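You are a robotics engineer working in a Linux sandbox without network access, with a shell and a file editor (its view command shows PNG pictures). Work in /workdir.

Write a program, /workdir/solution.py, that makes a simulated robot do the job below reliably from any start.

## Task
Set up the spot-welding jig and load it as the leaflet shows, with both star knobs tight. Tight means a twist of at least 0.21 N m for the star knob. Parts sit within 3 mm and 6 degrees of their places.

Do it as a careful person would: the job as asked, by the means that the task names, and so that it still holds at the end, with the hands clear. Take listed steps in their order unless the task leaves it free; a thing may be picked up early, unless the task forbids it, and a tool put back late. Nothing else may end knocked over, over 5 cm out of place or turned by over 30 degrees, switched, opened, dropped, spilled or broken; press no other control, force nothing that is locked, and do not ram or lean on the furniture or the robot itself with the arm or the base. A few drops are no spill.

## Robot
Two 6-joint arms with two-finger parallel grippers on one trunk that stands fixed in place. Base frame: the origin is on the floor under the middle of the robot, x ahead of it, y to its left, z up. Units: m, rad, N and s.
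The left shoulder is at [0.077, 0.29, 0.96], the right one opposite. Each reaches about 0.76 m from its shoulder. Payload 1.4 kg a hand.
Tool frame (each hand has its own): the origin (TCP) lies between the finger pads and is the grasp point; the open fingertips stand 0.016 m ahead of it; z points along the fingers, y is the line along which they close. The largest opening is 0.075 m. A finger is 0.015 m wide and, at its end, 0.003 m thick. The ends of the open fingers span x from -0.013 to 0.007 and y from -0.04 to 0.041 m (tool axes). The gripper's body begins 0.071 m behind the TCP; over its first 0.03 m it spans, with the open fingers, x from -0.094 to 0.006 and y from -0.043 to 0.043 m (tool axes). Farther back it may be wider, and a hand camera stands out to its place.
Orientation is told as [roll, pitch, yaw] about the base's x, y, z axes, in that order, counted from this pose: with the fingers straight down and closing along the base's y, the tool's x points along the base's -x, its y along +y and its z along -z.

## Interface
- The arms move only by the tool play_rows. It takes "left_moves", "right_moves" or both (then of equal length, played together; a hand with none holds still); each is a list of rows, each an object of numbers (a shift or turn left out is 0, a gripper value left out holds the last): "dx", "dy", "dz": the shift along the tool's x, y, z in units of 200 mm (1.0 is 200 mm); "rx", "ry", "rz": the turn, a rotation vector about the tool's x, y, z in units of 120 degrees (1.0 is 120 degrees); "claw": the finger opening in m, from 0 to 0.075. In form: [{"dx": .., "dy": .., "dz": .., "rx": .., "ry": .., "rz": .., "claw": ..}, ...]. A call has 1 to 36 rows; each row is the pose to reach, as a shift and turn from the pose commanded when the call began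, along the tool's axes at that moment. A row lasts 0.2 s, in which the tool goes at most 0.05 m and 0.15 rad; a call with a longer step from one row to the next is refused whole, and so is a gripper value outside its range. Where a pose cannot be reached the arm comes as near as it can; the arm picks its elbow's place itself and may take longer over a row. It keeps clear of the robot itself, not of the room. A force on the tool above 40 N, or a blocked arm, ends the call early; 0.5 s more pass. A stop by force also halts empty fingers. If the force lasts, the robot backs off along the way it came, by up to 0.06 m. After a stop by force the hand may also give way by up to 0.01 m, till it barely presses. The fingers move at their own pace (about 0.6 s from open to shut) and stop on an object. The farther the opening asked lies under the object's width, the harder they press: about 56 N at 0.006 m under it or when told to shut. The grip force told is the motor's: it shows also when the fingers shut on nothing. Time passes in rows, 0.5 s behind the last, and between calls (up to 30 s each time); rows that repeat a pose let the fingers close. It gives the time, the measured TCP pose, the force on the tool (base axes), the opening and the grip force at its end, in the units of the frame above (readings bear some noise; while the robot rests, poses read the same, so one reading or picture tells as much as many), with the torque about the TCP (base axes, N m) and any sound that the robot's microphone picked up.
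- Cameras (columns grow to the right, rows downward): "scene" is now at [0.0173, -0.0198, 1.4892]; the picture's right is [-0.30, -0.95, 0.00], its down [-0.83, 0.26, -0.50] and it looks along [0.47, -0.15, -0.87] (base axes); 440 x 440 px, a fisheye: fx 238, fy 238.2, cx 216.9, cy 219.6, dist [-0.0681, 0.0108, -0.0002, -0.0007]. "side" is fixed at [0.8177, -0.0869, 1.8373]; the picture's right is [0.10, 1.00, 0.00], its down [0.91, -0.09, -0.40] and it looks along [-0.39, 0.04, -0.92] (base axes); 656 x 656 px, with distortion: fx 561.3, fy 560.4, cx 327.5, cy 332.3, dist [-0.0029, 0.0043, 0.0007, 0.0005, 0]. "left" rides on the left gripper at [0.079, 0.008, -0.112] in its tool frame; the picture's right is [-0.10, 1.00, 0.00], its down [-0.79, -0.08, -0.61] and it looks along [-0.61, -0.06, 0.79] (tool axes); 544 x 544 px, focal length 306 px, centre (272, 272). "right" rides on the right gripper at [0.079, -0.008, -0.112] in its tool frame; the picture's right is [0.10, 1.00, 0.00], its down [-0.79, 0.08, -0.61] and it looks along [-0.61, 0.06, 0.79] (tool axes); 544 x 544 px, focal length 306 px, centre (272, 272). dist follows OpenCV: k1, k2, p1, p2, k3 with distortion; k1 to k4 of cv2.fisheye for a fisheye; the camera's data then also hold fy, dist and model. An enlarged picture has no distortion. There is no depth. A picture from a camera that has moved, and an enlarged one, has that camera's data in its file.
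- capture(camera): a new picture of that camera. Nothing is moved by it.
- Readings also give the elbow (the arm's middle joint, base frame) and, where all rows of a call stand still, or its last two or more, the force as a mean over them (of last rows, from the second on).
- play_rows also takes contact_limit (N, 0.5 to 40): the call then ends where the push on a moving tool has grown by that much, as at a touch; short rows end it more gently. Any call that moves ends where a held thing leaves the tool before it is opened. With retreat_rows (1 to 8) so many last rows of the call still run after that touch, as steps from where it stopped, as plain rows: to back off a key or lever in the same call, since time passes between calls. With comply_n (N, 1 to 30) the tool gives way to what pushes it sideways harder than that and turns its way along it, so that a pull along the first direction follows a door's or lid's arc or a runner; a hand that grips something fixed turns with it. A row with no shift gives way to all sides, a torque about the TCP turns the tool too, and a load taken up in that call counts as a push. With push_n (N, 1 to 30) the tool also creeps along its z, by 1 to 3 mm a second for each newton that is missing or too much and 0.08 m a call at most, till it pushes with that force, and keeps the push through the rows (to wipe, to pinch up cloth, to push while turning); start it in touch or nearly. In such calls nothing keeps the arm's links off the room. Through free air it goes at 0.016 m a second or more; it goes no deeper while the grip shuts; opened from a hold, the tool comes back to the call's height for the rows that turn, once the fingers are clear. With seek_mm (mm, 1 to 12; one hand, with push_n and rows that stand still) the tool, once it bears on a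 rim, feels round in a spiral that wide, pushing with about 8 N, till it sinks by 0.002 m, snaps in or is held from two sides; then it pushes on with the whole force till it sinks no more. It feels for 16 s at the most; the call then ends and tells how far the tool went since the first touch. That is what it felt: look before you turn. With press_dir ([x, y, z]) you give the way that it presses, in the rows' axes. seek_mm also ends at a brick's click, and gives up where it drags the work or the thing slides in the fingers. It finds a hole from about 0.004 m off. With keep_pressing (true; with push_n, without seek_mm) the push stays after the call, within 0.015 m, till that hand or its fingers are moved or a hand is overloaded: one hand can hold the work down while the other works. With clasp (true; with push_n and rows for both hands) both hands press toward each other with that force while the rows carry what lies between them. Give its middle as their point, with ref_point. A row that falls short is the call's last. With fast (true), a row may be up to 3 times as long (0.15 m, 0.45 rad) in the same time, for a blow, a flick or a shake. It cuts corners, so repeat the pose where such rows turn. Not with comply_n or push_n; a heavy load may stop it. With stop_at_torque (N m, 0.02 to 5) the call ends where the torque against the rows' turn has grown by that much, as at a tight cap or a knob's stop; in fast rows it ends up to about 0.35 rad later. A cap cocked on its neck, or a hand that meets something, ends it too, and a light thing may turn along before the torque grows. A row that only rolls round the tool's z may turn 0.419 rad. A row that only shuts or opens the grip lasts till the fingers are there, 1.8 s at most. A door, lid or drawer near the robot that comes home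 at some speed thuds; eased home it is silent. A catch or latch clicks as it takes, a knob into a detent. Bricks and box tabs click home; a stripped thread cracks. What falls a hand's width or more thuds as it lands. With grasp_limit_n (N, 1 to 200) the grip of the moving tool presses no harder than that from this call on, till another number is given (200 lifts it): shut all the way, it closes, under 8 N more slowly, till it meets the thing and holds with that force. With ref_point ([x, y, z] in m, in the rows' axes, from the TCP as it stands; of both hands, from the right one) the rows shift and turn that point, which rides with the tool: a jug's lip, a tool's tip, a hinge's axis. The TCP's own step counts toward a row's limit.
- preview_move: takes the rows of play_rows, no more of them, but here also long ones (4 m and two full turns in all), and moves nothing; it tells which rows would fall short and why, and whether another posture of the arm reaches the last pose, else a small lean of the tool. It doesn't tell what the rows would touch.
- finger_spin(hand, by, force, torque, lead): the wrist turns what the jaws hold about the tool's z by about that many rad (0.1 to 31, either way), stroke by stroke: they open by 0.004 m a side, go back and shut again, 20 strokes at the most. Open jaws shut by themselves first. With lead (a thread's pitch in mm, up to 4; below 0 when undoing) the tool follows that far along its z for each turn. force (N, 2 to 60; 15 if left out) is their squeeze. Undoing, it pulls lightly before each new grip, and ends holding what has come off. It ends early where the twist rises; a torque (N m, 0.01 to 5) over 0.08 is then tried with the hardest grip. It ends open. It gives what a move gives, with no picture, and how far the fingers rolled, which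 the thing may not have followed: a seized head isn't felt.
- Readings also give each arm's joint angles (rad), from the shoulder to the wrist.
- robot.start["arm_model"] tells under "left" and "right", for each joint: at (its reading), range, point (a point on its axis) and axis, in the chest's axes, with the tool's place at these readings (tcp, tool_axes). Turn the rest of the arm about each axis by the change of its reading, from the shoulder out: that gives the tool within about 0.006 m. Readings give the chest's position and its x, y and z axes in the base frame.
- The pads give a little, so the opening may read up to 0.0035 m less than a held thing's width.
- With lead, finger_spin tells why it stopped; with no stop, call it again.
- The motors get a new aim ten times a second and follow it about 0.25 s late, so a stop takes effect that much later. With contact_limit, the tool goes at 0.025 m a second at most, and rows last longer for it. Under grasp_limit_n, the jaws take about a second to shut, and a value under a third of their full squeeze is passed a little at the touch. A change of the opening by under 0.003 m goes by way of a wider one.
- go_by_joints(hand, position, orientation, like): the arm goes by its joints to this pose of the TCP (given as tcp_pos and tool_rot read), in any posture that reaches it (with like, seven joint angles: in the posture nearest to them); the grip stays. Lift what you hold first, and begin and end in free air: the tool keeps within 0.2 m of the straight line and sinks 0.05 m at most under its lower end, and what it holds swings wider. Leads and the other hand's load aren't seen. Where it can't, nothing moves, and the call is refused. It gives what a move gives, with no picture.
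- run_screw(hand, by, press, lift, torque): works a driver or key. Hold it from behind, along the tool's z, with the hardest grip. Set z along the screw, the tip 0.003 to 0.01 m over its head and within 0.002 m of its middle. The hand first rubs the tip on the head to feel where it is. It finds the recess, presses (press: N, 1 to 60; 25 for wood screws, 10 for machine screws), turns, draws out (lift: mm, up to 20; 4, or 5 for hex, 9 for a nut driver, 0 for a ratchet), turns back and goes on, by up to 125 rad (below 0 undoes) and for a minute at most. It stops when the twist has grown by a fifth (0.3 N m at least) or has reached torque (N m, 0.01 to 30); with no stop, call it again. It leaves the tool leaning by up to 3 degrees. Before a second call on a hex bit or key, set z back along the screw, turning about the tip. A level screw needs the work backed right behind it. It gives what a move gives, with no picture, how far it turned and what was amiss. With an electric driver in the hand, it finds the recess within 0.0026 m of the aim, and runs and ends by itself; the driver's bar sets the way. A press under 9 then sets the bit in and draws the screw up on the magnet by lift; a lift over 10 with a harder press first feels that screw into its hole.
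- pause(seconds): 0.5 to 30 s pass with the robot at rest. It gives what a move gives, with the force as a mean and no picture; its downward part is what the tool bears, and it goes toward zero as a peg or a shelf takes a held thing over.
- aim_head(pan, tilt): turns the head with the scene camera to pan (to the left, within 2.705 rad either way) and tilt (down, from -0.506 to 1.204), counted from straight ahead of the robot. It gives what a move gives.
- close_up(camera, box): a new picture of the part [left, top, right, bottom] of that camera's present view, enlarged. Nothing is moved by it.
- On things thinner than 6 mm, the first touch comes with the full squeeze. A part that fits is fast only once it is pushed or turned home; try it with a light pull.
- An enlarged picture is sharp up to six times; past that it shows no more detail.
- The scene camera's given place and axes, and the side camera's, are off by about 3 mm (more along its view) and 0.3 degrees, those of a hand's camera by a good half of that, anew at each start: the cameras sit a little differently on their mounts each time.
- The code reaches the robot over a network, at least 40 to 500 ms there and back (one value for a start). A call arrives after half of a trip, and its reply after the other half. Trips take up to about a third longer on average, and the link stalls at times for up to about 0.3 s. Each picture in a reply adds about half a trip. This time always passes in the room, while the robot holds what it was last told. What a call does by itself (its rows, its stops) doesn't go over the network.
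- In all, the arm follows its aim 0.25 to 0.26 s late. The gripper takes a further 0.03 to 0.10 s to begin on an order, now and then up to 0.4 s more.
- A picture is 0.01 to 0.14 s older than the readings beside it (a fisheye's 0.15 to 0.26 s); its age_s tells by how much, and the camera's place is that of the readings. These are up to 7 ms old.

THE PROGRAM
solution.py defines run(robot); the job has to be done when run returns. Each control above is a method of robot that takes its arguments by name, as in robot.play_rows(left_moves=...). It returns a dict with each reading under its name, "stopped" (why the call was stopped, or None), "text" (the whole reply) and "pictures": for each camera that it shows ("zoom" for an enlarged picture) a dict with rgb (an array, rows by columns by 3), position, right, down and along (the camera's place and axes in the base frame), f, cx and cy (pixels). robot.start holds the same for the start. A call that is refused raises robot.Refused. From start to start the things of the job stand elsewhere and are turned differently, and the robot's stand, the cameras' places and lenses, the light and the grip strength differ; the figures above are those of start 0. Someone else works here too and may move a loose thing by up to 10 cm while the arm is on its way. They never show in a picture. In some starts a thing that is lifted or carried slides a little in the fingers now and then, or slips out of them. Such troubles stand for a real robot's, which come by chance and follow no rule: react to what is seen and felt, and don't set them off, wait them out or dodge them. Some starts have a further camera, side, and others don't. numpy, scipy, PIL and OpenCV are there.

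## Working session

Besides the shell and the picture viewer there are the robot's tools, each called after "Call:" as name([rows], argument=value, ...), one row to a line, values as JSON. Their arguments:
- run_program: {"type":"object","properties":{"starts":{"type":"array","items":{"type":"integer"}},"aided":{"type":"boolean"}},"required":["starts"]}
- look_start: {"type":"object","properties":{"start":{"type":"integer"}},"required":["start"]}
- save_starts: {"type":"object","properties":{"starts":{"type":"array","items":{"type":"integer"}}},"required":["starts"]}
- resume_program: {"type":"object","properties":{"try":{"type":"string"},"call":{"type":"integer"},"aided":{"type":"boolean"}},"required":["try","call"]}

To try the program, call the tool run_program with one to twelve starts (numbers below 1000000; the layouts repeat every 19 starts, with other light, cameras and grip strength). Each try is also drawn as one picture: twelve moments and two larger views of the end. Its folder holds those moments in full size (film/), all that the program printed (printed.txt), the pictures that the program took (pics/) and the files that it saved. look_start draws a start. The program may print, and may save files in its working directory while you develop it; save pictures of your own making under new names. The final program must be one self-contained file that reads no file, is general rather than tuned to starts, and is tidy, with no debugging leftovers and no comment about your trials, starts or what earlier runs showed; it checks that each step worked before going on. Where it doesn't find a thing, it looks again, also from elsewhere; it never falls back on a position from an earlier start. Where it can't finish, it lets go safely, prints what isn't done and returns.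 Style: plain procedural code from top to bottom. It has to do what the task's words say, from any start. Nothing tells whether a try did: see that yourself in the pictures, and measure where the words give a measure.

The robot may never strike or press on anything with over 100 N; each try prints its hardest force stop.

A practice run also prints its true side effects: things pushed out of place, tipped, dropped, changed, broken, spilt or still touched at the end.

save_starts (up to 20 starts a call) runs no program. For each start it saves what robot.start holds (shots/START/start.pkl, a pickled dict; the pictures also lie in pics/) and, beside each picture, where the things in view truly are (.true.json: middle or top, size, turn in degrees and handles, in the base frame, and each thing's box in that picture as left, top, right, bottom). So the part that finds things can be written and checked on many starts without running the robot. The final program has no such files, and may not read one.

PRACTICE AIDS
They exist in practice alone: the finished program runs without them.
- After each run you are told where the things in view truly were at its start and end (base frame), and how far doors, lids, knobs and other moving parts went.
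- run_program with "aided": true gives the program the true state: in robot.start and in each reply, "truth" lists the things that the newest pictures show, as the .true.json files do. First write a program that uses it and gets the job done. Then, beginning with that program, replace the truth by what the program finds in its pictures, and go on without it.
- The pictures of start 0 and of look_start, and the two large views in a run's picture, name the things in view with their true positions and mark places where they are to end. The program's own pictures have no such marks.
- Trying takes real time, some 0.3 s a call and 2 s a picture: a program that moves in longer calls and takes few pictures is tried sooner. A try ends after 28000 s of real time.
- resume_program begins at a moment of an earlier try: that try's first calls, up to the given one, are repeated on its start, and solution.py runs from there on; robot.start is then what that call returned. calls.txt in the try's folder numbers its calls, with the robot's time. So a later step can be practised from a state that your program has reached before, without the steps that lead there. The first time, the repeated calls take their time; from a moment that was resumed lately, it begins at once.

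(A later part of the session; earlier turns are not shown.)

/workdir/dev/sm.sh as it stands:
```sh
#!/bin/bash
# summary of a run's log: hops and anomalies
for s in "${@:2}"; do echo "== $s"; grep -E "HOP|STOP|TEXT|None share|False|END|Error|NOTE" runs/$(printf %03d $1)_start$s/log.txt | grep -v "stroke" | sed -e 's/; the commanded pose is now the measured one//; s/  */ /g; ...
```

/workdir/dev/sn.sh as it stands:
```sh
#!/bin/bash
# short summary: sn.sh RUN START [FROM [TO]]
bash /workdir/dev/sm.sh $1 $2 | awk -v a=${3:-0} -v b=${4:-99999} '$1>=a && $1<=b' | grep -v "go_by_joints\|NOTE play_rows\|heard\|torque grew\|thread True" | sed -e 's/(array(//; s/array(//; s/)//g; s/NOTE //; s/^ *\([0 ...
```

```bash
cd /workdir && tail -25 runs/021_start58/log.txt | cut -c1-200; cat runs/021_start58/printed.txt | tail -20; tail -3 runs/021_start58/calls.txt | cut -c1-200
```

```text
 139   388   look copper [ 0.6 -0.2 -0.7 -0.1  0.   0. ] share 0.94 n 130 slack 0.79
 141   395   fingers 0 -> 23.9 57.6
 142   398    STOP play_rows stopped in row 9 (left hand): the held thing left the tool; the commanded pose is now the measured one
 144   401   fingers 38 -> 37.9 0.1
 145   404  RESULT False 
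 146   405   NOTE go_by_joints []
 151   412 survey lack [] cop?1.25
 156   436  NOTE identify copper [490. 314.] (array([0.33, 0.4 , 0.77]), 'up', array([0.01, 0.01, 1.  ])) share 0.93 n 261
 160   436 survey lack [] 
 160   436  HOP copper left [0.29 0.57 0.78] yaw120 p0 s0 -> left [0.46 0.25 0.78] yaw-90 p0 s0 seat  cost 0.4 w 25 real 362
 162   450   look copper [ 1.5 -0.5 -0.3 -0.   0.1 -0. ] share 0.98 n 130 slack 0.72
 164   457   fingers 0 -> 23.8 57.8
 165   460   rise True sag [0. 0. 0. 0. 0. 0.]
 166   460   inhand [-2.1  0.2  0.4 -0.2 -0.4 -0. ] share 0.92 n 93
 168   468   settle [ 0.7 -0.2  0.5  0.  -0.4 -0.1] sag [ 0.  2. -2.  4. -0.  0.]
 169   468   inhand [-0.3 -0.1  1.1  0.1  0.8 -0. ] share 0.95 n 97
 169   468   jig left [ 0.6 -1.2  0.1 -0.1  0.1 -0.2] share 0.87 n 696
 171   474     settle [ 0.1 -0.   0.5 -0.2  0.1  0.3] sag [-2.  1.  1.  0.  2. -0.]
 172   478    home [ 0.   0.5 -1.3 -0.   0.2  0.2] F [0.2, 0.8, 1.8]
 174   481   fingers 38 -> 38.0 0.1
 176   484   look copper [ 0.4  1.  -0.7 -0.2 -0.   0. ] share 0.95 n 125 slack 0.54
 176   484  RESULT True 
 181   493 survey lack [] 
 181   493  HOP copper left [0.33 0.4  0.78] yaw66 p-1 s1 -> left [0.46 0.15 0.78] yaw75 p0 s0 seat  cost 1.9 w 25 real 404
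 183   503   look copper [ 0.6 -0.2 -0.5  0.  -0.2 -0. ] share 0.96 n 130 slack 0.78
182 502.9 s play_rows
183 503.3 s capture
184 507.7 s play_rows
```

```bash
cd /workdir && for s in 59 60 61 62 63 64 65 66 67; do echo "== $s"; bash dev/sn.sh 21 $s | grep -v "HOP\|^$\|sank and bears" ; done
```

```text
== 59
227 look panel None .17 n 283 slack .09
292 identify channel [936. 129.] [ .61,-.12,.75],'up',[-.01,.01,1. ] .82 n 374
297 STOP in row 36 (R hand: the arm was blocked
298 STOP in row 1 (R hand: the arm was blocked
312 identify channel [936. 129.] [ .62,-.11,.77],'up',[ .04,-.04,1. ] .66 n 327
319 look channel None .43 n 182 slack .06
321 look channel None .52 n 166 slack .07
323 look channel None .55 n 161 slack .06
325 look channel None .50 n 167 slack .06
329 RESULT False 
340 identify channel [936. 129.] [ .61,-.12,.76],'up',[ .02,-.04,-1. ] .89 n 401
344 idle channel
353 identify channel [935. 118.] [ .61,-.12,.75],'up',[-.,.08,1. ] .79 n 365
371 TEXT R hand out of reach,approached as far as the arm can: row 8 (row 8: joint 4 at its end (1 is at the should
375 identify channel [936. 129.] [ .59,-.12,.77],'up',[-.,.98,.21] .74 n 413
379 idle channel
388 identify channel [943. 131.] [ .61,-.12,.75],'up',[ .02,-.,1. ] .91 n 316
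409 identify channel [936. 129.] [ .61,-.12,.75],'up',[-.02,-.07,1. ] .76 n 392
416 look channel None .36 n 151 slack .08
491 TEXT L hand out of reach,approached as far as the arm can: row 30 (row 30: the arm can't take that pose from th
494 RESULT False 
505 identify knob [325. 192.] [.51,.66,.75],'up',[-.02,.01,1. ] .93 n 318
593 screwed True z .4
687 screwed True z .4
698 END
== 60
72 STOP in row 9 (L hand: the held thing L the tool
75 RESULT False 
85 identify gold [505. 234.] [.43,.41,.77],'up',[-.04,.03,1. ] .94 n 286
147 STOP in row 13 (L hand: the held thing L the tool
150 RESULT False 
162 identify gold [638. 177.] [.51,.26,.77],'up',[-.16,.99,.01] .91 n 267
374 RESULT False 
385 identify channel [805. 203.] [.47,.05,.79],'up',[-.15,-.03,.99] .97 n 219
567 screwed True z .4
664 screwed True z .3
675 END
== 61
27 jig R None .42 n 558
191 look black None .39 n 119 slack .58
193 look black None .30 n 132 slack .59
195 look black None .33 n 129 slack .59
197 look black None .29 n 129 slack .59
201 RESULT False 
212 identify black [504. 293.] [.36,.4,.75],'up',[.08,1.,.01] .99 n 249
420 RESULT False 
431 identify strap [724. 335.] [.31,.14,.75],'up',[-.02,-.02,1. ] .99 n 342
482 thread False [-1.2 1.2 19. -.2 -.1 .8] F [.1,-.8,-1.8]
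482 missed knob 0
562 screwed True z .3
656 screwed True z .4
667 END
== 62
465 screwed True z .3
560 screwed True z .4
571 END
== 63
138 RESULT False 
149 identify gold [773. 147.] [.56,.1,.78],'up',[-.16,.01,.99] .94 n 275
227 TEXT L hand out of reach,approached as far as the arm can: row 34 (row 34: the arm can't take that pose from th
230 RESULT False 
239 identify black [54. 93.] [.65,.42,.77],'up',[-.01,-.02,1. ] .86 n 276
354 identify channel [94. 112.] [ .63,-.12,.75],'up',[-.01,.1,.99] .81 n 396
553 screwed True z .3
674 screwed True z .4
685 END
== 64
340 set aside
352 RESULT False 
363 identify strap [942. 337.] [ .31,-.1,.75],'up',[-.03,-.04,1. ] .95 n 372
471 screwed True z .3
568 screwed True z .3
579 END
== 65
441 screwed True z .4
496 identify knob [877. 191.] [ .46,-.03,.82],'up',[ .01,-.02,1. ] .99 n 320
502 TEXT R hand out of reach,approached as far as the arm can: row 1 (row 1: the arm can't take that pose from this
517 identify knob [877. 191.] [ .46,-.03,.82],'up',[-.01,-.01,1. ] 1.00 n 309
606 screwed True z .4
617 END
== 66
436 screwed True z .4
539 screwed True z .3
550 END
== 67
27 jig R None .42 n 644
312 set aside
320 RESULT False 
331 identify channel [989. 163.] [ .56,-.18,.74],'up',[-.01,.03,1. ] 1.00 n 363
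491 screwed True z .4
590 screwed True z .4
601 END
```

```bash
cd /workdir && ls && wc -l src/* solution.py && ls runs | tail -20 && free -m
```

```text
build.py
dbg
dev
lst.py
mkres.py
mont.py
old
pics
runs
shots
solution.py
src
start0
v
    90 src/p1_geom.py
   151 src/p2_shapes.py
   188 src/p3_vision.py
   273 src/p4_arm.py
   292 src/p5_survey.py
   258 src/p6_plan.py
   605 src/p7_act.py
  1953 solution.py
  3810 total
019_start54
019_start55
020_start39
020_start40
020_start41
020_start44
020_start46
020_start47
020_start51
020_start57
021_start58
021_start59
021_start60
021_start61
021_start62
021_start63
021_start64
021_start65
021_start66
021_start67
               total        used        free      shared  buff/cache   available
Mem:            3984         344        3661          13         204        3639
Swap:              0           0           0
```

```bash
cd /workdir && cat src/p1_geom* src/p2_shapes*
```

```text
"""Sets up the spot-welding jig and loads it as its leaflet shows.

The head camera finds the jig and the loose parts by fitting their known edges. Each arm is
calibrated on the jig's plate. A part goes to its place in one or more hops (it is set down
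and taken anew where one grasp or one arm cannot do it), guided by the hand's camera.
Lengths are in m, angles in rad; a pose is a 4 x 4 matrix in the base frame.
"""
import cv2
import numpy as np
from scipy.spatial import ConvexHull
from scipy.spatial.transform import Rotation


class Record:
    """A plain bag of named values."""

    def __init__(self, **values):
        vars(self).update(values)


X, Y, Z = np.eye(3)
MM = 0.001
DEG = np.pi / 180
RANDOM = np.random.default_rng(0)
job = Record()


# ---------------------------------------------------------------- poses

def norm(v):
    return np.linalg.norm(v, axis=-1)


def unit(v):
    return v / (norm(v)[..., None] + 1e-12)


def rot(vector):
    return Rotation.from_rotvec(vector).as_matrix()


def rotvec(R):
    return Rotation.from_matrix(R).as_rotvec()


def frame(p=(0, 0, 0), R=np.eye(3)):
    p, R = np.asarray(p, float), np.asarray(R, float)
    T = np.zeros(np.broadcast_shapes(p.shape[:-1], R.shape[:-2]) + (4, 4))
    T[..., :3, :3], T[..., :3, 3], T[..., 3, 3] = R, p, 1
    return T


def turn(axis, angle):
    angle = np.asarray(angle, float)
    return frame(R=rot(angle.reshape(-1, 1) * axis).reshape(angle.shape + (3, 3)))


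def inv(T):
    R = np.swapaxes(T[..., :3, :3], -1, -2)
    return frame(-(R @ T[..., :3, 3:])[..., 0], R)


def apply(T, points):
    return np.asarray(points) @ np.swapaxes(T[..., :3, :3], -1, -2) + (
        T[:3, 3] if T.ndim == 2 else T[..., None, :3, 3])


def nudge(d):
    d = np.asarray(d, float)
    return frame(d[..., :3], rot(d[..., 3:]))


def offset(A, B):
    """The shift and the turn, in base axes, that take pose B to pose A."""
    R = A[..., :3, :3] @ np.swapaxes(B[..., :3, :3], -1, -2)
    return np.concatenate([A[..., :3, 3] - B[..., :3, 3], rotvec(R)], -1)


def lifted(T, height):
    return frame(Z * height) @ T


def heading(T):
    return np.arctan2(T[1, 0], T[0, 0])


def wrapped(angle, period=2 * np.pi):
    return (angle + period / 2) % period - period / 2


# ---------------------------------------------------------------- the things' shapes
# An edge is a set of rows: point, direction, dark side (0 if unknown) and the side from which
# it shows (0 if from any). Solids are convex and hide what lies behind them. Rods are upright
# cylinders, whose outline depends on the view. All of these are given in mm.

def line(a, b, step=3, facing=(0, 0, 0)):
    a, b = np.array(a, float), np.array(b, float)
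    n = max(2, int(norm(b - a) / step))
    points = a + (b - a) * (np.arange(n)[:, None] + 0.5) / n
    return np.c_[points, np.tile(np.r_[unit(b - a), 0, facing], (n, 1))]


def circle(x, y, z, r, n=24, dark=0, facing=(0, 0), lobes=0.0):
    a = (np.arange(n) + 0.5) * 2 * np.pi / n
    out, along = np.c_[np.cos(a), np.sin(a), 0 * a], np.c_[-np.sin(a), np.cos(a), 0 * a]
    radius = (r + lobes * np.cos(6 * a))[:, None]
    along = unit(along * radius - out * 6 * lobes * np.sin(6 * a)[:, None])
    side = np.cross(along, Z) * facing[0] + Z * facing[1]
    return np.c_[(x, y, z) + out * radius, along, np.full(n, dark), side]


def rectangle(x0, x1, y0, y1, z, corner=0, step=3):
    return np.vstack([line((x0 + corner, y, z), (x1 - corner, y, z), step) for y in (y0, y1)]
                     + [line((x, y0 + corner, z), (x, y1 - corner, z), step) for x in (x0, x1)])


def box(x0, x1, y0, y1, z0, z1):
    return np.array([(x, y, z) for x in (x0, x1) for y in (y0, y1) for z in (z0, z1)], float)


def drum(x, y, rings, n=16):
    a = np.arange(n) * 2 * np.pi / n
    return np.vstack([np.c_[x + r * np.cos(a), y + r * np.sin(a), np.full(n, z)] for r, z in rings])


def patch(xs, ys, zs):
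    return np.stack(np.meshgrid(xs, ys, zs), -1).reshape(-1, 3).astype(float)


def planes(points):
    return np.unique(ConvexHull(points).equations.round(5), axis=0)


def shape(edges, solids, rods=(), skin=(), **facts):
    edges = np.vstack(edges)
    edges[:, :3] *= MM
    return Record(edges=edges, hulls=[s * MM for s in solids], solids=[planes(s * MM) for s in solids],
                  corners=np.vstack(solids) * MM, rods=rods, skin=np.reshape(skin, (-1, 3)) * MM, **facts)


def post_shape(pin):
    edges = [circle(0, 0, 42, 11.45, 40), circle(0, 0, 41, 12.4, 40, facing=(1, 1)),
             circle(0, 0, 14.6, 12.4, 40), circle(0, 0, 1.3, 8)]
    solids = [drum(0, 0, [(12.4, 14.4), (12.4, 41), (11.45, 42)], 24), drum(0, 0, [(8, 0), (8, 14.4)])]
    rods = [(0, 0, 12.4, 15, 40), (0, 0, 8, 1, 14)]
    if pin:
        edges.append(circle(0, 0, 42, 4, 12))
        solids.append(drum(0, 0, [(4, 42), (4, 48), (1.3, 56)], 12))
        rods.append((0, 0, 4, 42, 48))
    skin = drum(0, 0, [(4, 0), (8, 6), (12.5, 21), (12.5, 28), (12.5, 35), (8, 42)], 12)
    return shape(edges, solids, rods, skin, width=25 * MM, middle=26 * MM, turns=0)


def knob_shape():
    edges = [circle(0, 0, 18, 15.6, 60, lobes=1.3), circle(0, 0, 17.1, 16.3, 60, facing=(1, 1), lobes=1.3),
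             circle(0, 0, 7, 16.3, 60, facing=(1, 0), lobes=1.3), circle(0, 0, 18, 4.1, 20, dark=1),
             circle(0, 0, 7, 16.3, 60, facing=(-0.2, -1), lobes=1.3), circle(0, 0, 0, 9, 30, facing=(0, -1)),
             circle(0, 0, 0, 4.1, 20, dark=-1, facing=(0, -1))]
    solids = [drum(0, 0, [(15.8, 7.3), (15.8, 16.5)], 12), drum(0, 0, [(9, 0), (9, 7.3)], 12)]
    skin = drum(0, 0, [(7, 18), (12, 18), (16, 12), (12, 7.2), (6.5, 0)], 12)
    return shape(edges, solids, [(0, 0, 9, 0, 7)], skin, width=32 * MM, middle=10 * MM, turns=6)


def strap_shape():
    edges = [rectangle(-41, 41, -13, 13, z, corner=4) for z in (0.3, 11.7)]
    for x in (3, 29):
        edges += [circle(x, 0, 12, 5.4, dark=1), circle(x, 0, 11.15, 4.55, dark=1, facing=(-1, 1))]
    skin = np.vstack([patch(np.linspace(-36, 36, 9), (-9, 9), 12), patch((-33, -23, -13, 16), 0, 12)])
    return shape(edges, [box(-41, 41, -13, 13, 0, 11.2)], (), skin, width=26 * MM, middle=6 * MM, turns=1)


def channel_shape():
    edges, solids = [], [box(-62, 62, -17.4, 17.4, 0, 1)]
    for s in (-1, 1):
        edges += [circle(50 * s, 0, 1, 4.8), line((62 * s, -17, 0.8), (62 * s, 17, 0.8)),
                  line((-62, 17.3 * s, 21.6), (62, 17.3 * s, 21.6), 4),
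                  line((-62, 17.4 * s, 0), (62, 17.4 * s, 0), 4, facing=Y * s),
                  line((-62, 16.3 * s, 1.2), (62, 16.3 * s, 1.2), 8, facing=-Y * s),
                  line((-62, 17.4 * s, 0), (62, 17.4 * s, 0), 4, facing=-Z), circle(50 * s, 0, 0, 4.8, facing=(0, -1))]
        edges += [line((x, 17.2 * s, 0), (x, 17.2 * s, 21.6)) for x in (-62, 62)]
        solids.append(box(-62, 62, 16.4 * s, 17.4 * s, 0, 21.6))
    skin = np.vstack([patch(np.linspace(-40, 40, 7), (-10, 0, 10), 1.2), patch((-57, 57), (-11, 11), 1.2),
                      patch(np.linspace(-54, 54, 7), (-17.5, -16.3, 16.3, 17.5), 14), patch(np.linspace(-40, 40, 7), (-9, 9), -0.1)])
    return shape(edges, solids, (), skin, width=35 * MM, middle=7 * MM, turns=2)


def panel_shape():
    edges = [circle(x, y, 1, 4.8) for x in (-50, 50) for y in (-50, 50)]
    for s in (-1, 1):
        edges += [line((-64, y * s, z), (64, y * s, z), 5) for y, z in ((115.9, 0.8), (12.8, 19.3), (13.1, 1.2))]
        edges.append(line((64 * s, -13, 19.3), (64 * s, 13, 19.3)))
        for x in (-64, 64):
            edges += [line((x, 13 * s, 0.8), (x, 116 * s, 0.8), 5), line((x, 12.9 * s, 1), (x, 12.9 * s, 19))]
    solids = [box(-64, 64, -116, 116, 0, 1), box(-64, 64, -12.9, 12.9, 0, 19.3)]
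    skin = np.vstack([patch((-57, -30, 0, 30, 57), (-108, -80, -35, 35, 80, 108), 1.2), patch((-50, 0, 50), 0, 19.3)])
    return shape(edges, solids, (), skin, width=26 * MM, middle=3 * MM, turns=2)


def holder_shape():
    edges = [rectangle(-105, 105, -50, 50, z, corner=8, step=6) for z in (0, 18)]
    skin = patch(np.linspace(-98, 98, 5), (-44, 0, 44), 18)
    return shape(edges, [box(-105, 105, -50, 50, 0, 18)], (), skin, middle=9 * MM, turns=2)


def plate_shape():
    edges = [rectangle(-81.8, 81.8, -177.8, 177.8, 0, corner=8, step=6)]
    edges += [circle(x, y, 0, 4.95, 12, dark=1) for x in (-64, 64) for y in (-160, 160)]
    for x, y, _ in patch((-50, 0, 50), (-100, -50, 0, 50, 100), 0):
        edges += [circle(x, y, 0, 9.08, 20, dark=1), circle(x, y, -1, 8.12, 20, dark=1, facing=(-1, 1))]
    solids, rods = [box(-82, 82, -178, 178, -18, -1)], []
    for s in (-1, 1):
        y0, y1 = sorted((150 * s, 174 * s))
        edges += [rectangle(-13.4, 13.4, y0, y1, z, corner=1) for z in (0, 29.2)]
        edges += [line((x, y, 0), (x, y, 29.2)) for x in (-13.4, 13.4) for y in (y0, y1)]
        edges += [circle(0, 136 * s, 51.6, 3.1, 12), circle(0, 162 * s, 40.8, 2.1, 8)]
        solids += [box(-13.4, 13.4, y0, y1, 0, 29.2), drum(0, 136 * s, [(3.9, 0), (3.9, 50.8), (3.1, 51.6)], 12),
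                   drum(0, 162 * s, [(4, 29), (4, 38.8), (2.1, 40.8)], 12)]
        rods += [(0, 136 * s, 3.9, 0, 50), (0, 162 * s, 4.05, 29.2, 38)]
    return shape(edges, solids, rods)


def finger_points(gap, side):
    """Corners of one finger in the tool's frame, in mm."""
    points = np.array([(-3, 0, 16.5), (6, 0, 16.5), (-3, 3, 16.5), (6, 3, 16.5), (8, 0, 0), (8, 6, 0),
                       (-65, 0, -70), (9, 0, -70), (-65, 28, -70), (9, 28, -70)], float)
    return (points + Y * gap / MM / 2) * (1, side, 1)


def gripper_solids(gap):
    hulls = [box(-100, 8, -90, 90, -200, -69), finger_points(gap, 1), finger_points(gap, -1)]
    return [planes(points * MM) for points in hulls]


PLATE = plate_shape()
PLATE_THICKNESS = 18 * MM
SHAPES = {"gold": post_shape(True), "copper": post_shape(False), "black": post_shape(False),
          "panel": panel_shape(), "channel": channel_shape(), "strap": strap_shape(),
          "knob": knob_shape(), "holder": holder_shape()}
POSTS = ("gold", "copper", "black")
```

```bash
cd /workdir && cat src/p3_vision* src/p4_arm*
```

```text
# ---------------------------------------------------------------- fitting shapes to pictures

def camera_pose(picture):
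    axes = np.array([picture["right"], picture["down"], picture["along"]]).T
    return frame(picture["position"], rot(rotvec(axes)))


def make_view(picture, pose, hidden=()):
    """A picture with its camera's pose and the solids that block its view."""
    image = np.sqrt(picture["rgb"].astype(np.float32) + 8) * 16
    return Record(T=pose, f=picture["f"], centre=np.array([picture["cx"], picture["cy"]]) - 0.5,
                  rgb=picture["rgb"], image=image, soft=cv2.GaussianBlur(image, (0, 0), 0.8),
                  size=np.array(image.shape[1::-1]), hidden=list(hidden), maps={}, zoom=1)


def project(view, points):
    q = apply(inv(view.T), points)
    return view.f * q[..., :2] / np.maximum(q[..., 2:], 1e-3) + view.centre


def on_level(view, pixels, z):
    """Where the rays through these pixels meet the level z."""
    rays = np.c_[(pixels - view.centre) / view.f, np.ones(len(pixels))] @ view.T[:3, :3].T
    return view.T[:3, 3] + rays * ((z - view.T[2, 3]) / np.minimum(rays[:, 2], -0.05))[:, None]


def placed(solids, T):
    return [faces @ inv(T) for faces in solids]


def blocked(points, eye, solids, margin):
    hidden = np.zeros(len(points), bool)
    for faces in solids:
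        a = points @ faces[:, :3].T + faces[:, 3] - margin
        b = faces[:, :3] @ eye + faces[:, 3] - margin
        near = np.flatnonzero(~(a[:, b > 0] > 0).any(1))
        a = a[near]
        t = a / np.where(np.abs(a - b) < 1e-12, 1e-12, a - b)
        hidden[near] |= np.where(a > 0, t, 0).max(1) < np.where(b > 0, t, 1).min(1)
    return hidden


def in_sight(sh, T, view, points, hidden):
    """Which of these points of the shape the view shows."""
    world = apply(T, points)
    pixels = project(view, world)
    seen = ((pixels > 3) & (pixels < view.size - 4)).all(1)
    seen[seen] = ~blocked(points[seen], apply(inv(T), view.T[:3, 3]), sh.solids, -0.3 * MM)
    seen[seen] = ~blocked(world[seen], view.T[:3, 3], hidden, -0.3 * MM)
    seen[seen] = ~blocked(world[seen], view.T[:3, 3], view.hidden, 0.5 * MM)
    return seen


def outline(sh, T, view, hidden=()):
    """The edge points of the shape that the view shows, in the shape's own frame."""
    eye = apply(inv(T), view.T[:3, 3])
    edges = [sh.edges]
    for x, y, r, z0, z1 in sh.rods:
        d = eye[:2] / MM - (x, y)
        for side in (-1, 1) if norm(d) > 1.2 * r else ():
            a = np.arctan2(d[1], d[0]) + side * np.arccos(r / norm(d))
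            p = (x + r * np.cos(a), y + r * np.sin(a))
            edges.append(line((*p, z0), (*p, z1), 2) * np.r_[[MM] * 3, [1] * 7])
    edges = np.vstack(edges)
    edges = edges[((eye - edges[:, :3]) * edges[:, 7:]).sum(1) >= 0]
    return edges[in_sight(sh, T, view, edges[:, :3], hidden)]


def doubt(across, height, tilt, yaw):
    """Standard errors of a pose, from mm and degrees."""
    return np.array([across * MM, across * MM, height * MM, tilt * DEG, tilt * DEG, yaw * DEG])


def edge_maps(view, shrink):
    """How near each pixel of the shrunk picture is to an edge, for eight directions."""
    if shrink not in view.maps:
        size = np.rint(view.size / shrink).astype(int).tolist()
        image = cv2.GaussianBlur(cv2.resize(view.image, size, interpolation=cv2.INTER_AREA), (0, 0), 0.7)
        gx, gy = cv2.Sobel(image, cv2.CV_32F, 1, 0) / 8, cv2.Sobel(image, cv2.CV_32F, 0, 1) / 8
        xx, xy, yy = (cv2.transform(g, np.full((1, 3), 1 / 3)) for g in (gx * gx, gx * gy, gy * gy))
        angles = np.arange(8) * np.pi / 8
        maps = np.array([np.sqrt(np.abs(xx * c * c + xy * (2 * c * s) + yy * s * s))
                         for c, s in zip(np.cos(angles).tolist(), np.sin(angles).tolist())])
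        maps = np.maximum(maps - np.roll(maps, 4, 0), 0)
        maps = [cv2.GaussianBlur(m / (m + 4), (0, 0), 0.8) for m in maps]
        view.maps[shrink] = np.pad([m - 0.6 * cv2.blur(m, (15, 15)) for m in maps], ((0, 0), (1, 1), (1, 1)))
    return view.maps[shrink]


def match(edges, poses, view, shrink, most=200):
    """For each pose, how well the edges lie on edges of the picture."""
    if len(edges) < 8:
        return np.zeros(len(poses))
    edges = edges[np.linspace(0, len(edges) - 1, min(most, len(edges))).astype(int)].astype(np.float32)
    maps = edge_maps(view, shrink)
    A = (inv(view.T) @ poses).astype(np.float32)
    q, d = ((A[:, :3, :3].reshape(-1, 3) @ e.T).reshape(len(A), 3, -1) for e in (edges[:, :3], edges[:, 3:6]))
    q += A[:, :3, 3:]
    u, v = q[:, 0] / q[:, 2], q[:, 1] / q[:, 2]
    way = np.rint(np.arctan2(d[:, 0] - u * d[:, 2], v * d[:, 2] - d[:, 1]) * (8 / np.pi)).astype(int) % 8
    col, row = (((w * view.f + (c + 0.5)) * ((n - 2) / size) + 1).clip(0, n - 1).astype(int)
                for w, c, n, size in zip((u, v), view.centre.tolist(), maps.shape[:0:-1], view.size.tolist()))
    return maps[way, row, col].mean(1)


def tint(sh, poses, view, colour, hidden):
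    """For each pose, how much of the shape's face has its colour; the first pose tells what shows."""
    skin = sh.skin[in_sight(sh, poses[0], view, sh.skin, hidden)]
    col, row = np.rint(project(view, apply(poses, skin))).clip(0, view.size - 1).astype(int).transpose(2, 0, 1)
    return colour[row, col].sum(1) / (len(skin) + 0.1)


def agreement(sh, poses, views, shrink, hidden, colours=()):
    """For each pose, how well the shape's edges and its colour show in the views; the first pose tells what shows."""
    score = sum(match(outline(sh, poses[0], view, hidden), poses, view, shrink * view.zoom) for view in views)
    return (score + 0.4 * sum(tint(sh, poses, view, colour, hidden) for view, colour in zip(views, colours))) / len(views)


def search(sh, T, views, pivot, sigma, shrinks, hidden=(), tries=1500, colours=()):
    """The best matching pose near T, found coarse to fine; sigma is its doubt about the pivot."""
    sigma = np.maximum(sigma, 1e-7)
    best, spread = np.zeros((1, 6)), 1.0
    for shrink in shrinks:
        steps = np.vstack([best, best[RANDOM.integers(len(best), size=tries)]
                           + RANDOM.normal(size=(tries, 6)) * sigma * spread])
        poses = pivot @ nudge(steps) @ (inv(pivot) @ T)
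        score = agreement(sh, poses, views, shrink, hidden, colours)
        order = np.argsort(0.001 * ((steps / sigma) ** 2).sum(1) - score)[:15]
        best, spread = steps[order], spread * 0.4
    return poses[order[0]], score[order[0]]


def edge_candidates(view, pixels, normals, dark, reach):
    """Offsets along the normals at which the picture has edges, and their weights."""
    steps = np.arange(-reach - 2, reach + 2.01, 0.5)
    across = np.c_[normals[:, 1], -normals[:, 0]]
    profile = 0
    for aside in (-1.5, 0, 1.5):
        q = ((pixels + aside * across)[:, None] + steps[:, None] * normals[:, None]).astype(np.float32)
        profile = profile + cv2.remap(view.soft, q[..., 0], q[..., 1], cv2.INTER_CUBIC,
                                      borderMode=cv2.BORDER_REPLICATE) / 3
    slope = (profile[:, 3:] - profile[:, :-3]) / 1.5
    g = np.sqrt((slope ** 2).mean(2)) * np.where(slope.mean(2) * dark[:, None] < 0, 0.4, 1)
    left, mid, right = g[:, :-2], g[:, 1:-1], g[:, 2:]
    peak = (mid >= left) & (mid > right)
    spots = steps[1:-4] + 0.75 + peak * 0.25 * (right - left) / np.maximum(2 * mid - left - right, 1e-6)
    return spots, peak * mid ** 2 / (mid ** 2 + 4) * mid / (g.max(1, keepdims=True) + 1e-6)


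def refine(items, T, views, pivot, sigma, start=None, hidden=(), reaches=(5, 3, 2)):
    """Fits a rigid group of (shape, place in the group) to the views' edges; T is the prior pose."""
    sigma = np.maximum(sigma, 1e-7)
    fit = Record(T=T if start is None else start, share=0.0, count=0, info=np.zeros((6, 6)))
    for reach in reaches:
        rows = []
        for i, (sh, place) in enumerate(items):
            pose = fit.T @ place
            others = [s for j, (o, p) in enumerate(items) if j != i for s in placed(o.solids, fit.T @ p)]
            for view in views:
                edges = outline(sh, pose, view, others + list(hidden))
                if len(edges) == 0:
                    continue
                points = apply(pose, edges[:, :3])
                pixels = project(view, points)
                along = unit(project(view, points + 1e-4 * edges[:, 3:6] @ pose[:3, :3].T) - pixels)
                normals = np.c_[-along[:, 1], along[:, 0]]
                q = apply(inv(view.T), points)
                a = np.c_[normals, -(normals * q[:, :2]).sum(1) / q[:, 2]] * view.f / q[:, 2:]
                a = a @ view.T[:3, :3].T @ pivot[:3, :3]
                rows.append((np.c_[a, np.cross(apply(inv(pivot), points), a)],
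                             *edge_candidates(view, pixels, normals, edges[:, 6], reach)))
        if not rows:
            break
        J, spots, weight = (np.vstack(column) for column in zip(*rows))
        so_far = offset(inv(pivot) @ fit.T @ inv(T) @ pivot, np.eye(4))
        step = np.zeros(6)
        for width in np.geomspace(0.6 * reach, max(0.7, 0.25 * reach), 5):
            w = weight * np.exp(-0.5 * ((spots - (J @ step)[:, None]) / width) ** 2)
            trust = w.sum(1) / (w.sum(1) + 0.15)
            target = (w * spots).sum(1) / (w.sum(1) + 1e-9)
            weighted = J.T * trust / (2 * max(width, 0.8)) ** 2
            fit.info = weighted @ J
            step = np.linalg.solve(fit.info + np.diag(sigma ** -2.0), weighted @ target - so_far / sigma ** 2)
        fit.T = pivot @ nudge(step) @ inv(pivot) @ fit.T
        fit.share, fit.count = float((trust > 0.45).mean()), len(J)
    return fit


# ---------------------------------------------------------------- the arms
# Joints, alike for both arms: swing, shoulder, elbow, wrist pitch, wrist yaw, roll.

DOWN = frame(R=np.diag([-1.0, 1.0, -1.0]))
STRETCH = 5
FRICTION = np.array([2.5, 11, 2.5, 2.5, 5, 4]) * 1e-3
BACK_OFF = np.array([13, 32, 18, 18, 19, 18]) * 1e-3
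COMPLIANCE = np.array([0, 11, 14, 105, 125, 0]) * 1e-3
WEIGHTS = {"gold": 1.2, "copper": 1.4, "black": 1.3, "panel": 3.4, "channel": 1.05, "strap": 1.6, "knob": 0.1}


def make_arm(name, start):
    """Link lengths and joint ranges, taken from the robot's own description."""
    model = start["arm_model"][name]
    side = 1 if name == "left" else -1
    points = np.array(model["point"])[[0, 1, 3, 4, 5, 6]] + start["chest position"]
    at, limits = np.array(model["at"])[[0, 1, 3, 4, 5, 6]], np.array(model["range"])[[0, 1, 3, 4, 5, 6]]
    axis = np.array(model["axis"][5])
    wrist = points[4] - axis * ((points[4] - points[5]) @ axis)
    upper, fore = points[2] - points[1], points[3] - points[2]
    slopes = [np.arctan2(v[2], v @ np.cross(model["axis"][1], Z)) for v in (upper, fore)]
    tcp = np.array(model["tool_axes"]) @ (np.array(model["tcp"]) + start["chest position"] - wrist)
    limits = np.sort((limits - [[0], [0], [0], [0], [np.pi / 2], [0]]) * [[-side], [1], [1], [1], [side], [side]])
    arm = Record(name=name, side=side, base=np.r_[points[0, :2], points[1, 2]], tcp=tcp, limits=limits,
                 links=(norm(points[1, :2] - points[0, :2]), norm(upper), norm(fore), norm(wrist - points[3])),
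                 bend=at[2] - slopes[0] + slopes[1], errors=np.zeros(len(ERROR_SIGMA)), sightings=[],
                 parked=False, astray=False, lead=np.zeros(6), sag=np.zeros(6))
    arm.aim = reading(arm)
    arm.mount = inv(arm.aim) @ camera_pose(start["pictures"][name])
    return arm


def forward(arm, q):
    q = np.asarray(q, float)
    slopes = (0 * q[..., 0], np.pi / 2 - q[..., 1], np.pi / 2 + arm.bend - q[..., 1:3].sum(-1),
              np.pi / 2 - q[..., 1:4].sum(-1))
    out = sum(length * np.cos(a) for length, a in zip(arm.links, slopes))
    up = sum(length * np.sin(a) for length, a in zip(arm.links, slopes))
    return (frame(arm.base) @ turn(Z, q[..., 0]) @ frame(np.stack([out, 0 * out, up], -1))
            @ turn(Y, q[..., 1:4].sum(-1) - np.pi) @ turn(X, q[..., 4]) @ turn(Z, q[..., 5]) @ DOWN @ frame(arm.tcp))


def solve(arm, T):
    """Joint angles for tool poses, and their slack: how far they stay from the joints' limits, or STRETCH
    times how far from full stretch. Below 0, the pose is out of reach."""
    wrist = T[..., :3, 3] - T[..., :3, :3] @ arm.tcp - arm.base
    swing = np.arctan2(wrist[..., 1], wrist[..., 0])
    c, s = np.cos(swing), np.sin(swing)
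    zx, zy, zz = (T[..., i, 2] for i in range(3))
    pitch = np.arctan2(-(c * zx + s * zy), -zz)
    yaw = np.arcsin(np.clip(c * zy - s * zx, -1, 1))
    roll = np.arctan2(s * T[..., 0, 0] - c * T[..., 1, 0], c * T[..., 1, 1] - s * T[..., 0, 1])
    stub, upper, fore, last = arm.links
    out = norm(wrist[..., :2]) - stub + last * np.sin(pitch)
    up = wrist[..., 2] + last * np.cos(pitch)
    span = np.hypot(out, up)
    fold = np.arccos(np.clip((span ** 2 - upper ** 2 - fore ** 2) / (2 * upper * fore), -1, 1))
    shoulder = np.pi / 2 - np.arctan2(up, out) - np.arctan2(fore * np.sin(fold), upper + fore * np.cos(fold))
    q = np.stack([swing, shoulder, fold + arm.bend, pitch + np.pi - shoulder - fold - arm.bend, yaw, roll], -1)
    slack = np.minimum(q - arm.limits[:, 0], arm.limits[:, 1] - q).min(-1)
    return q, np.minimum(slack, (upper + fore - span) * STRETCH)


def tool_pose(position, yaw, pitch):
    """Fingers closing level; pitch leans them away from the camera's side."""
    return frame(position) @ turn(Z, yaw) @ turn(Y, -np.asarray(pitch)) @ DOWN


def reading(arm):
    R = Rotation.from_euler("xyz", job.reply[arm.name + "_tool_rot"]).as_matrix()
    return frame(job.reply[arm.name + "_tcp_pos"], R) @ DOWN


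def finger_gap(arm):
    return job.reply[arm.name + "_finger_gap"]


# What the readings miss: joint offsets, sag under gravity, the arm's seat, the camera's mount.
ERROR_SIGMA = np.r_[10, 10, 8, 50, 30, 50, 6, 4, 10, 6, 15, 5, 7, 5, 12, 0.1, [1.2] * 3, [3] * 3] * 1e-3


def joint_errors(q, errors):
    upper, fore, hand = np.sin(q[..., 1]), np.sin(q[..., 1:3].sum(-1) - 0.24), np.sin(q[..., 1:4].sum(-1))
    sag = np.stack([0 * upper, (upper + 0.7 * fore - 1.3) * errors[6], (fore - 0.9) * errors[7],
                    hand * errors[8], np.sin(q[..., 4]) * errors[9], 0 * upper], -1)
    return errors[:6] + sag


def base_shift(arm, errors):
    return frame(arm.base) @ nudge(errors[10:16]) @ frame(-arm.base)


def true_pose(arm, q, errors):
    return base_shift(arm, errors) @ forward(arm, q + joint_errors(q, errors))


def where(arm):
    """The tool's true pose, as well as the calibration tells it."""
    return true_pose(arm, joints_now(arm), arm.errors)


def joints_for(arm, T):
    """The joint readings at which the tool truly has this pose, and the least slack, read or true."""
    q, slack = solve(arm, inv(base_shift(arm, arm.errors)) @ T)
    q = q - joint_errors(q, arm.errors)
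    read = np.minimum(q - arm.limits[:, 0], arm.limits[:, 1] - q).min(-1)
    return q, np.min([slack, read, solve(arm, T)[1]], 0)


def inward(arm, poses):
    return unit((arm.base - poses[..., :3, 3]) * (1, 1, 0))


def over(arm, T, heights):
    """Poses at these heights over T, drawn toward the shoulder where the arm would be too stretched."""
    poses = frame(np.multiply.outer(heights, Z)) @ T
    least = np.minimum(joints_for(arm, T)[1], 0.04) + np.minimum(heights, 0.04) / 2
    for _ in range(3):
        lack = np.clip(least - joints_for(arm, poses)[1], 0, 0.15) / STRETCH
        poses = frame(inward(arm, poses) * lack[..., None]) @ poses
    return poses


def mount(arm, errors):
    return frame(errors[16:19]) @ arm.mount @ frame(R=rot(errors[19:22]))


def call(name, **arguments):
    reply = getattr(job.robot, name)(**arguments)
    if "time" in reply and "left_tcp_pos" in reply:
        job.reply = reply
    return reply


def play(arm, joints, claw=None, **options):
    """Runs the arm through these joint angles, a row or more for each; False if it was stopped."""
    arm.parked = False
    joints = np.clip(joints, arm.limits[:, 0] + 0.004, arm.limits[:, 1] - 0.004)
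    poses = forward(arm, [q for a, b in zip([aimed(arm), *joints], joints) for q in joint_path(arm, a, b, 0.045, 0.14)])
    for first in range(0, len(poses), 36):
        chunk = poses[first:first + 36]
        steps = offset(inv(arm.aim) @ chunk, np.eye(4)) / np.r_[[0.2] * 3, [120 * DEG] * 3]
        rows = [dict(zip(("dx", "dy", "dz", "rx", "ry", "rz"), step.tolist())) for step in steps]
        for row in rows if claw is not None else ():
            row["claw"] = float(claw)
        reply = call("play_rows", **{arm.name + "_moves": rows}, **options)
        arm.aim = chunk[-1]
        if "left the tool" in str(reply["stopped"]):
            job.held = None
        if reply["stopped"] or "out of reach" in reply["text"] or "push_n" in options:
            arm.aim, arm.astray = reading(arm), True
            return False
    return True


def regain(arm):
    """After a stop, the pose last commanded is known only roughly: this commands a known one."""
    if arm.astray:
        names = [arm.name + suffix for suffix in ("_tcp_pos", "_tool_rot", "_joint angles")]
        aim, (position, orientation, like) = reading(arm), (list(job.reply[name]) for name in names)
        try:
            call("go_by_joints", hand=arm.name, position=position, orientation=orientation, like=like)
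            arm.aim, arm.astray = aim, False
        except job.robot.Refused:
            arm.aim = reading(arm)


def aimed(arm):
    return solve(arm, arm.aim)[0]


def joints_now(arm):
    return solve(arm, reading(arm))[0]


def joint_path(arm, start, end, step=0.04, angle=0.125):
    """Joint angles along a straight joint move, each pose near enough to the one before."""
    fine = np.linspace(start, end, 41)
    poses = forward(arm, fine)
    d = offset(poses[1:], poses[:-1])
    way = np.r_[0, np.cumsum(np.maximum(norm(d[:, :3]) / step, norm(d[:, 3:]) / angle) + 1e-6)]
    stops = np.linspace(0, way[-1], int(np.ceil(way[-1])) + 1)[1:]
    return list(np.stack([np.interp(stops, way, column) for column in fine.T], -1))


def braced(arm, q):
    """The aim that keeps the joints at q, although they give way under the part that is held."""
    levers = (forward(arm, q[..., None, :] + np.eye(6) * 1e-3)[..., 2, 3] - forward(arm, q)[..., None, 2, 3]) * 1e3
    return q + arm.sag + COMPLIANCE * levers * (WEIGHTS[job.held.kind] if job.held else 0)


def upright_path(arm, T, start, end, step):
    """Joint angles that carry the tool from one height over the pose T to another."""
    heights = np.linspace(start, end, int(abs(end - start) / step) + 2)[1:]
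    return list(braced(arm, joints_for(arm, over(arm, T, heights))[0]) + arm.lead)


def run_in(arm, T, start):
    """Joint angles that bring each joint to T from the side that it leaves when the tool sinks.

    So friction holds each joint back by a known amount, which the aim makes up for.
    """
    q, above = joints_for(arm, over(arm, T, np.array([0, 3 * MM])))[0]
    arm.lead = FRICTION * np.sign(q - above)
    path = [braced(arm, q) + arm.lead + (above - q - BACK_OFF * np.sign(q - above)) * share
            for share in (1, 0.55, 0.25, 0.08, 0)]
    return joint_path(arm, start, path[0], 0.015, 0.08) + path


def learn_sag(arm, T):
    """Learns from the miss of the pose T how far the joints stay behind their aim."""
    arm.sag = (arm.sag + (joints_for(arm, T)[0] - joints_now(arm)) / 2).clip(-0.03, 0.03)


def settle(arm, T, tolerance, tries=3):
    """Brings the tool to rest at T; False if something holds it back."""
    for _ in range(tries):
        path = run_in(arm, T, aimed(arm))
        if not play(arm, path + path[-1:]) or norm(offset(T, where(arm))[:3]) > 14 * MM:
            return False
        learn_sag(arm, T)
        miss = offset(T, where(arm))
        if max(norm(miss[:2]), abs(miss[2]) / 2) < tolerance:
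            break
    return True


def rise(arm, height):
    """Lifts the tool straight up from where it is; False if it was stopped."""
    T, arm.sag = where(arm), np.zeros(6)
    arm.lead = FRICTION * np.sign(joints_for(arm, lifted(T, 3 * MM))[0] - joints_for(arm, T)[0])
    slow = min(height, 18 * MM)
    path = upright_path(arm, T, 0, slow, 5 * MM) + upright_path(arm, T, slow, height, 12 * MM)
    return play(arm, path + path[-1:] * 2)


def set_fingers(arm, gap, rows=4):
    return play(arm, [aimed(arm)] * rows, claw=gap)


def hand_view(arm):
    """A picture from the hand's camera, placed by the calibration."""
    picture = call("capture", camera=arm.name)["pictures"][arm.name]
    q = solve(arm, camera_pose(picture) @ inv(arm.mount))[0]
    tool = true_pose(arm, q, arm.errors)
    view = make_view(picture, tool @ mount(arm, arm.errors), placed(gripper_solids(finger_gap(arm)), tool))
    view.q, view.tool = q, tool
    return view


def note_sighting(arm, view, fit):
    """Keeps where the camera truly was, going by a fit of the jig about the tool's point."""
    spread = np.linalg.inv(fit.info + np.eye(6)) / 2 + np.diag(doubt(0.5, 0.5, 0.09, 0.09) ** 2)
    if joints_for(arm, view.tool)[1] > 0.07:
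        arm.sightings.append((view.q, job.plate @ inv(fit.T) @ view.T, np.linalg.inv(np.linalg.cholesky(spread))))


def calibrate(arm):
    """Fits the arm's errors to its sightings of the jig."""
    q, cameras, weights = (np.array(column) for column in zip(*arm.sightings))

    def misfit(errors):
        d = offset(true_pose(arm, q, errors) @ mount(arm, errors) @ inv(arm.mount), cameras @ inv(arm.mount))
        return (weights @ d[..., None])[..., 0]

    for _ in range(3):
        r = misfit(arm.errors)
        trust = np.minimum(1, 5 / (norm(r)[:, None] + 1e-9)) ** 0.5
        J = np.array([(trust * (misfit(arm.errors + d) - r)).ravel() for d in np.diag(ERROR_SIGMA * 1e-3)]).T * 1e3
        gradient = J.T @ (trust * r).ravel() + arm.errors / ERROR_SIGMA
        arm.errors = arm.errors - ERROR_SIGMA * np.linalg.solve(J.T @ J + np.eye(len(gradient)), gradient)
```

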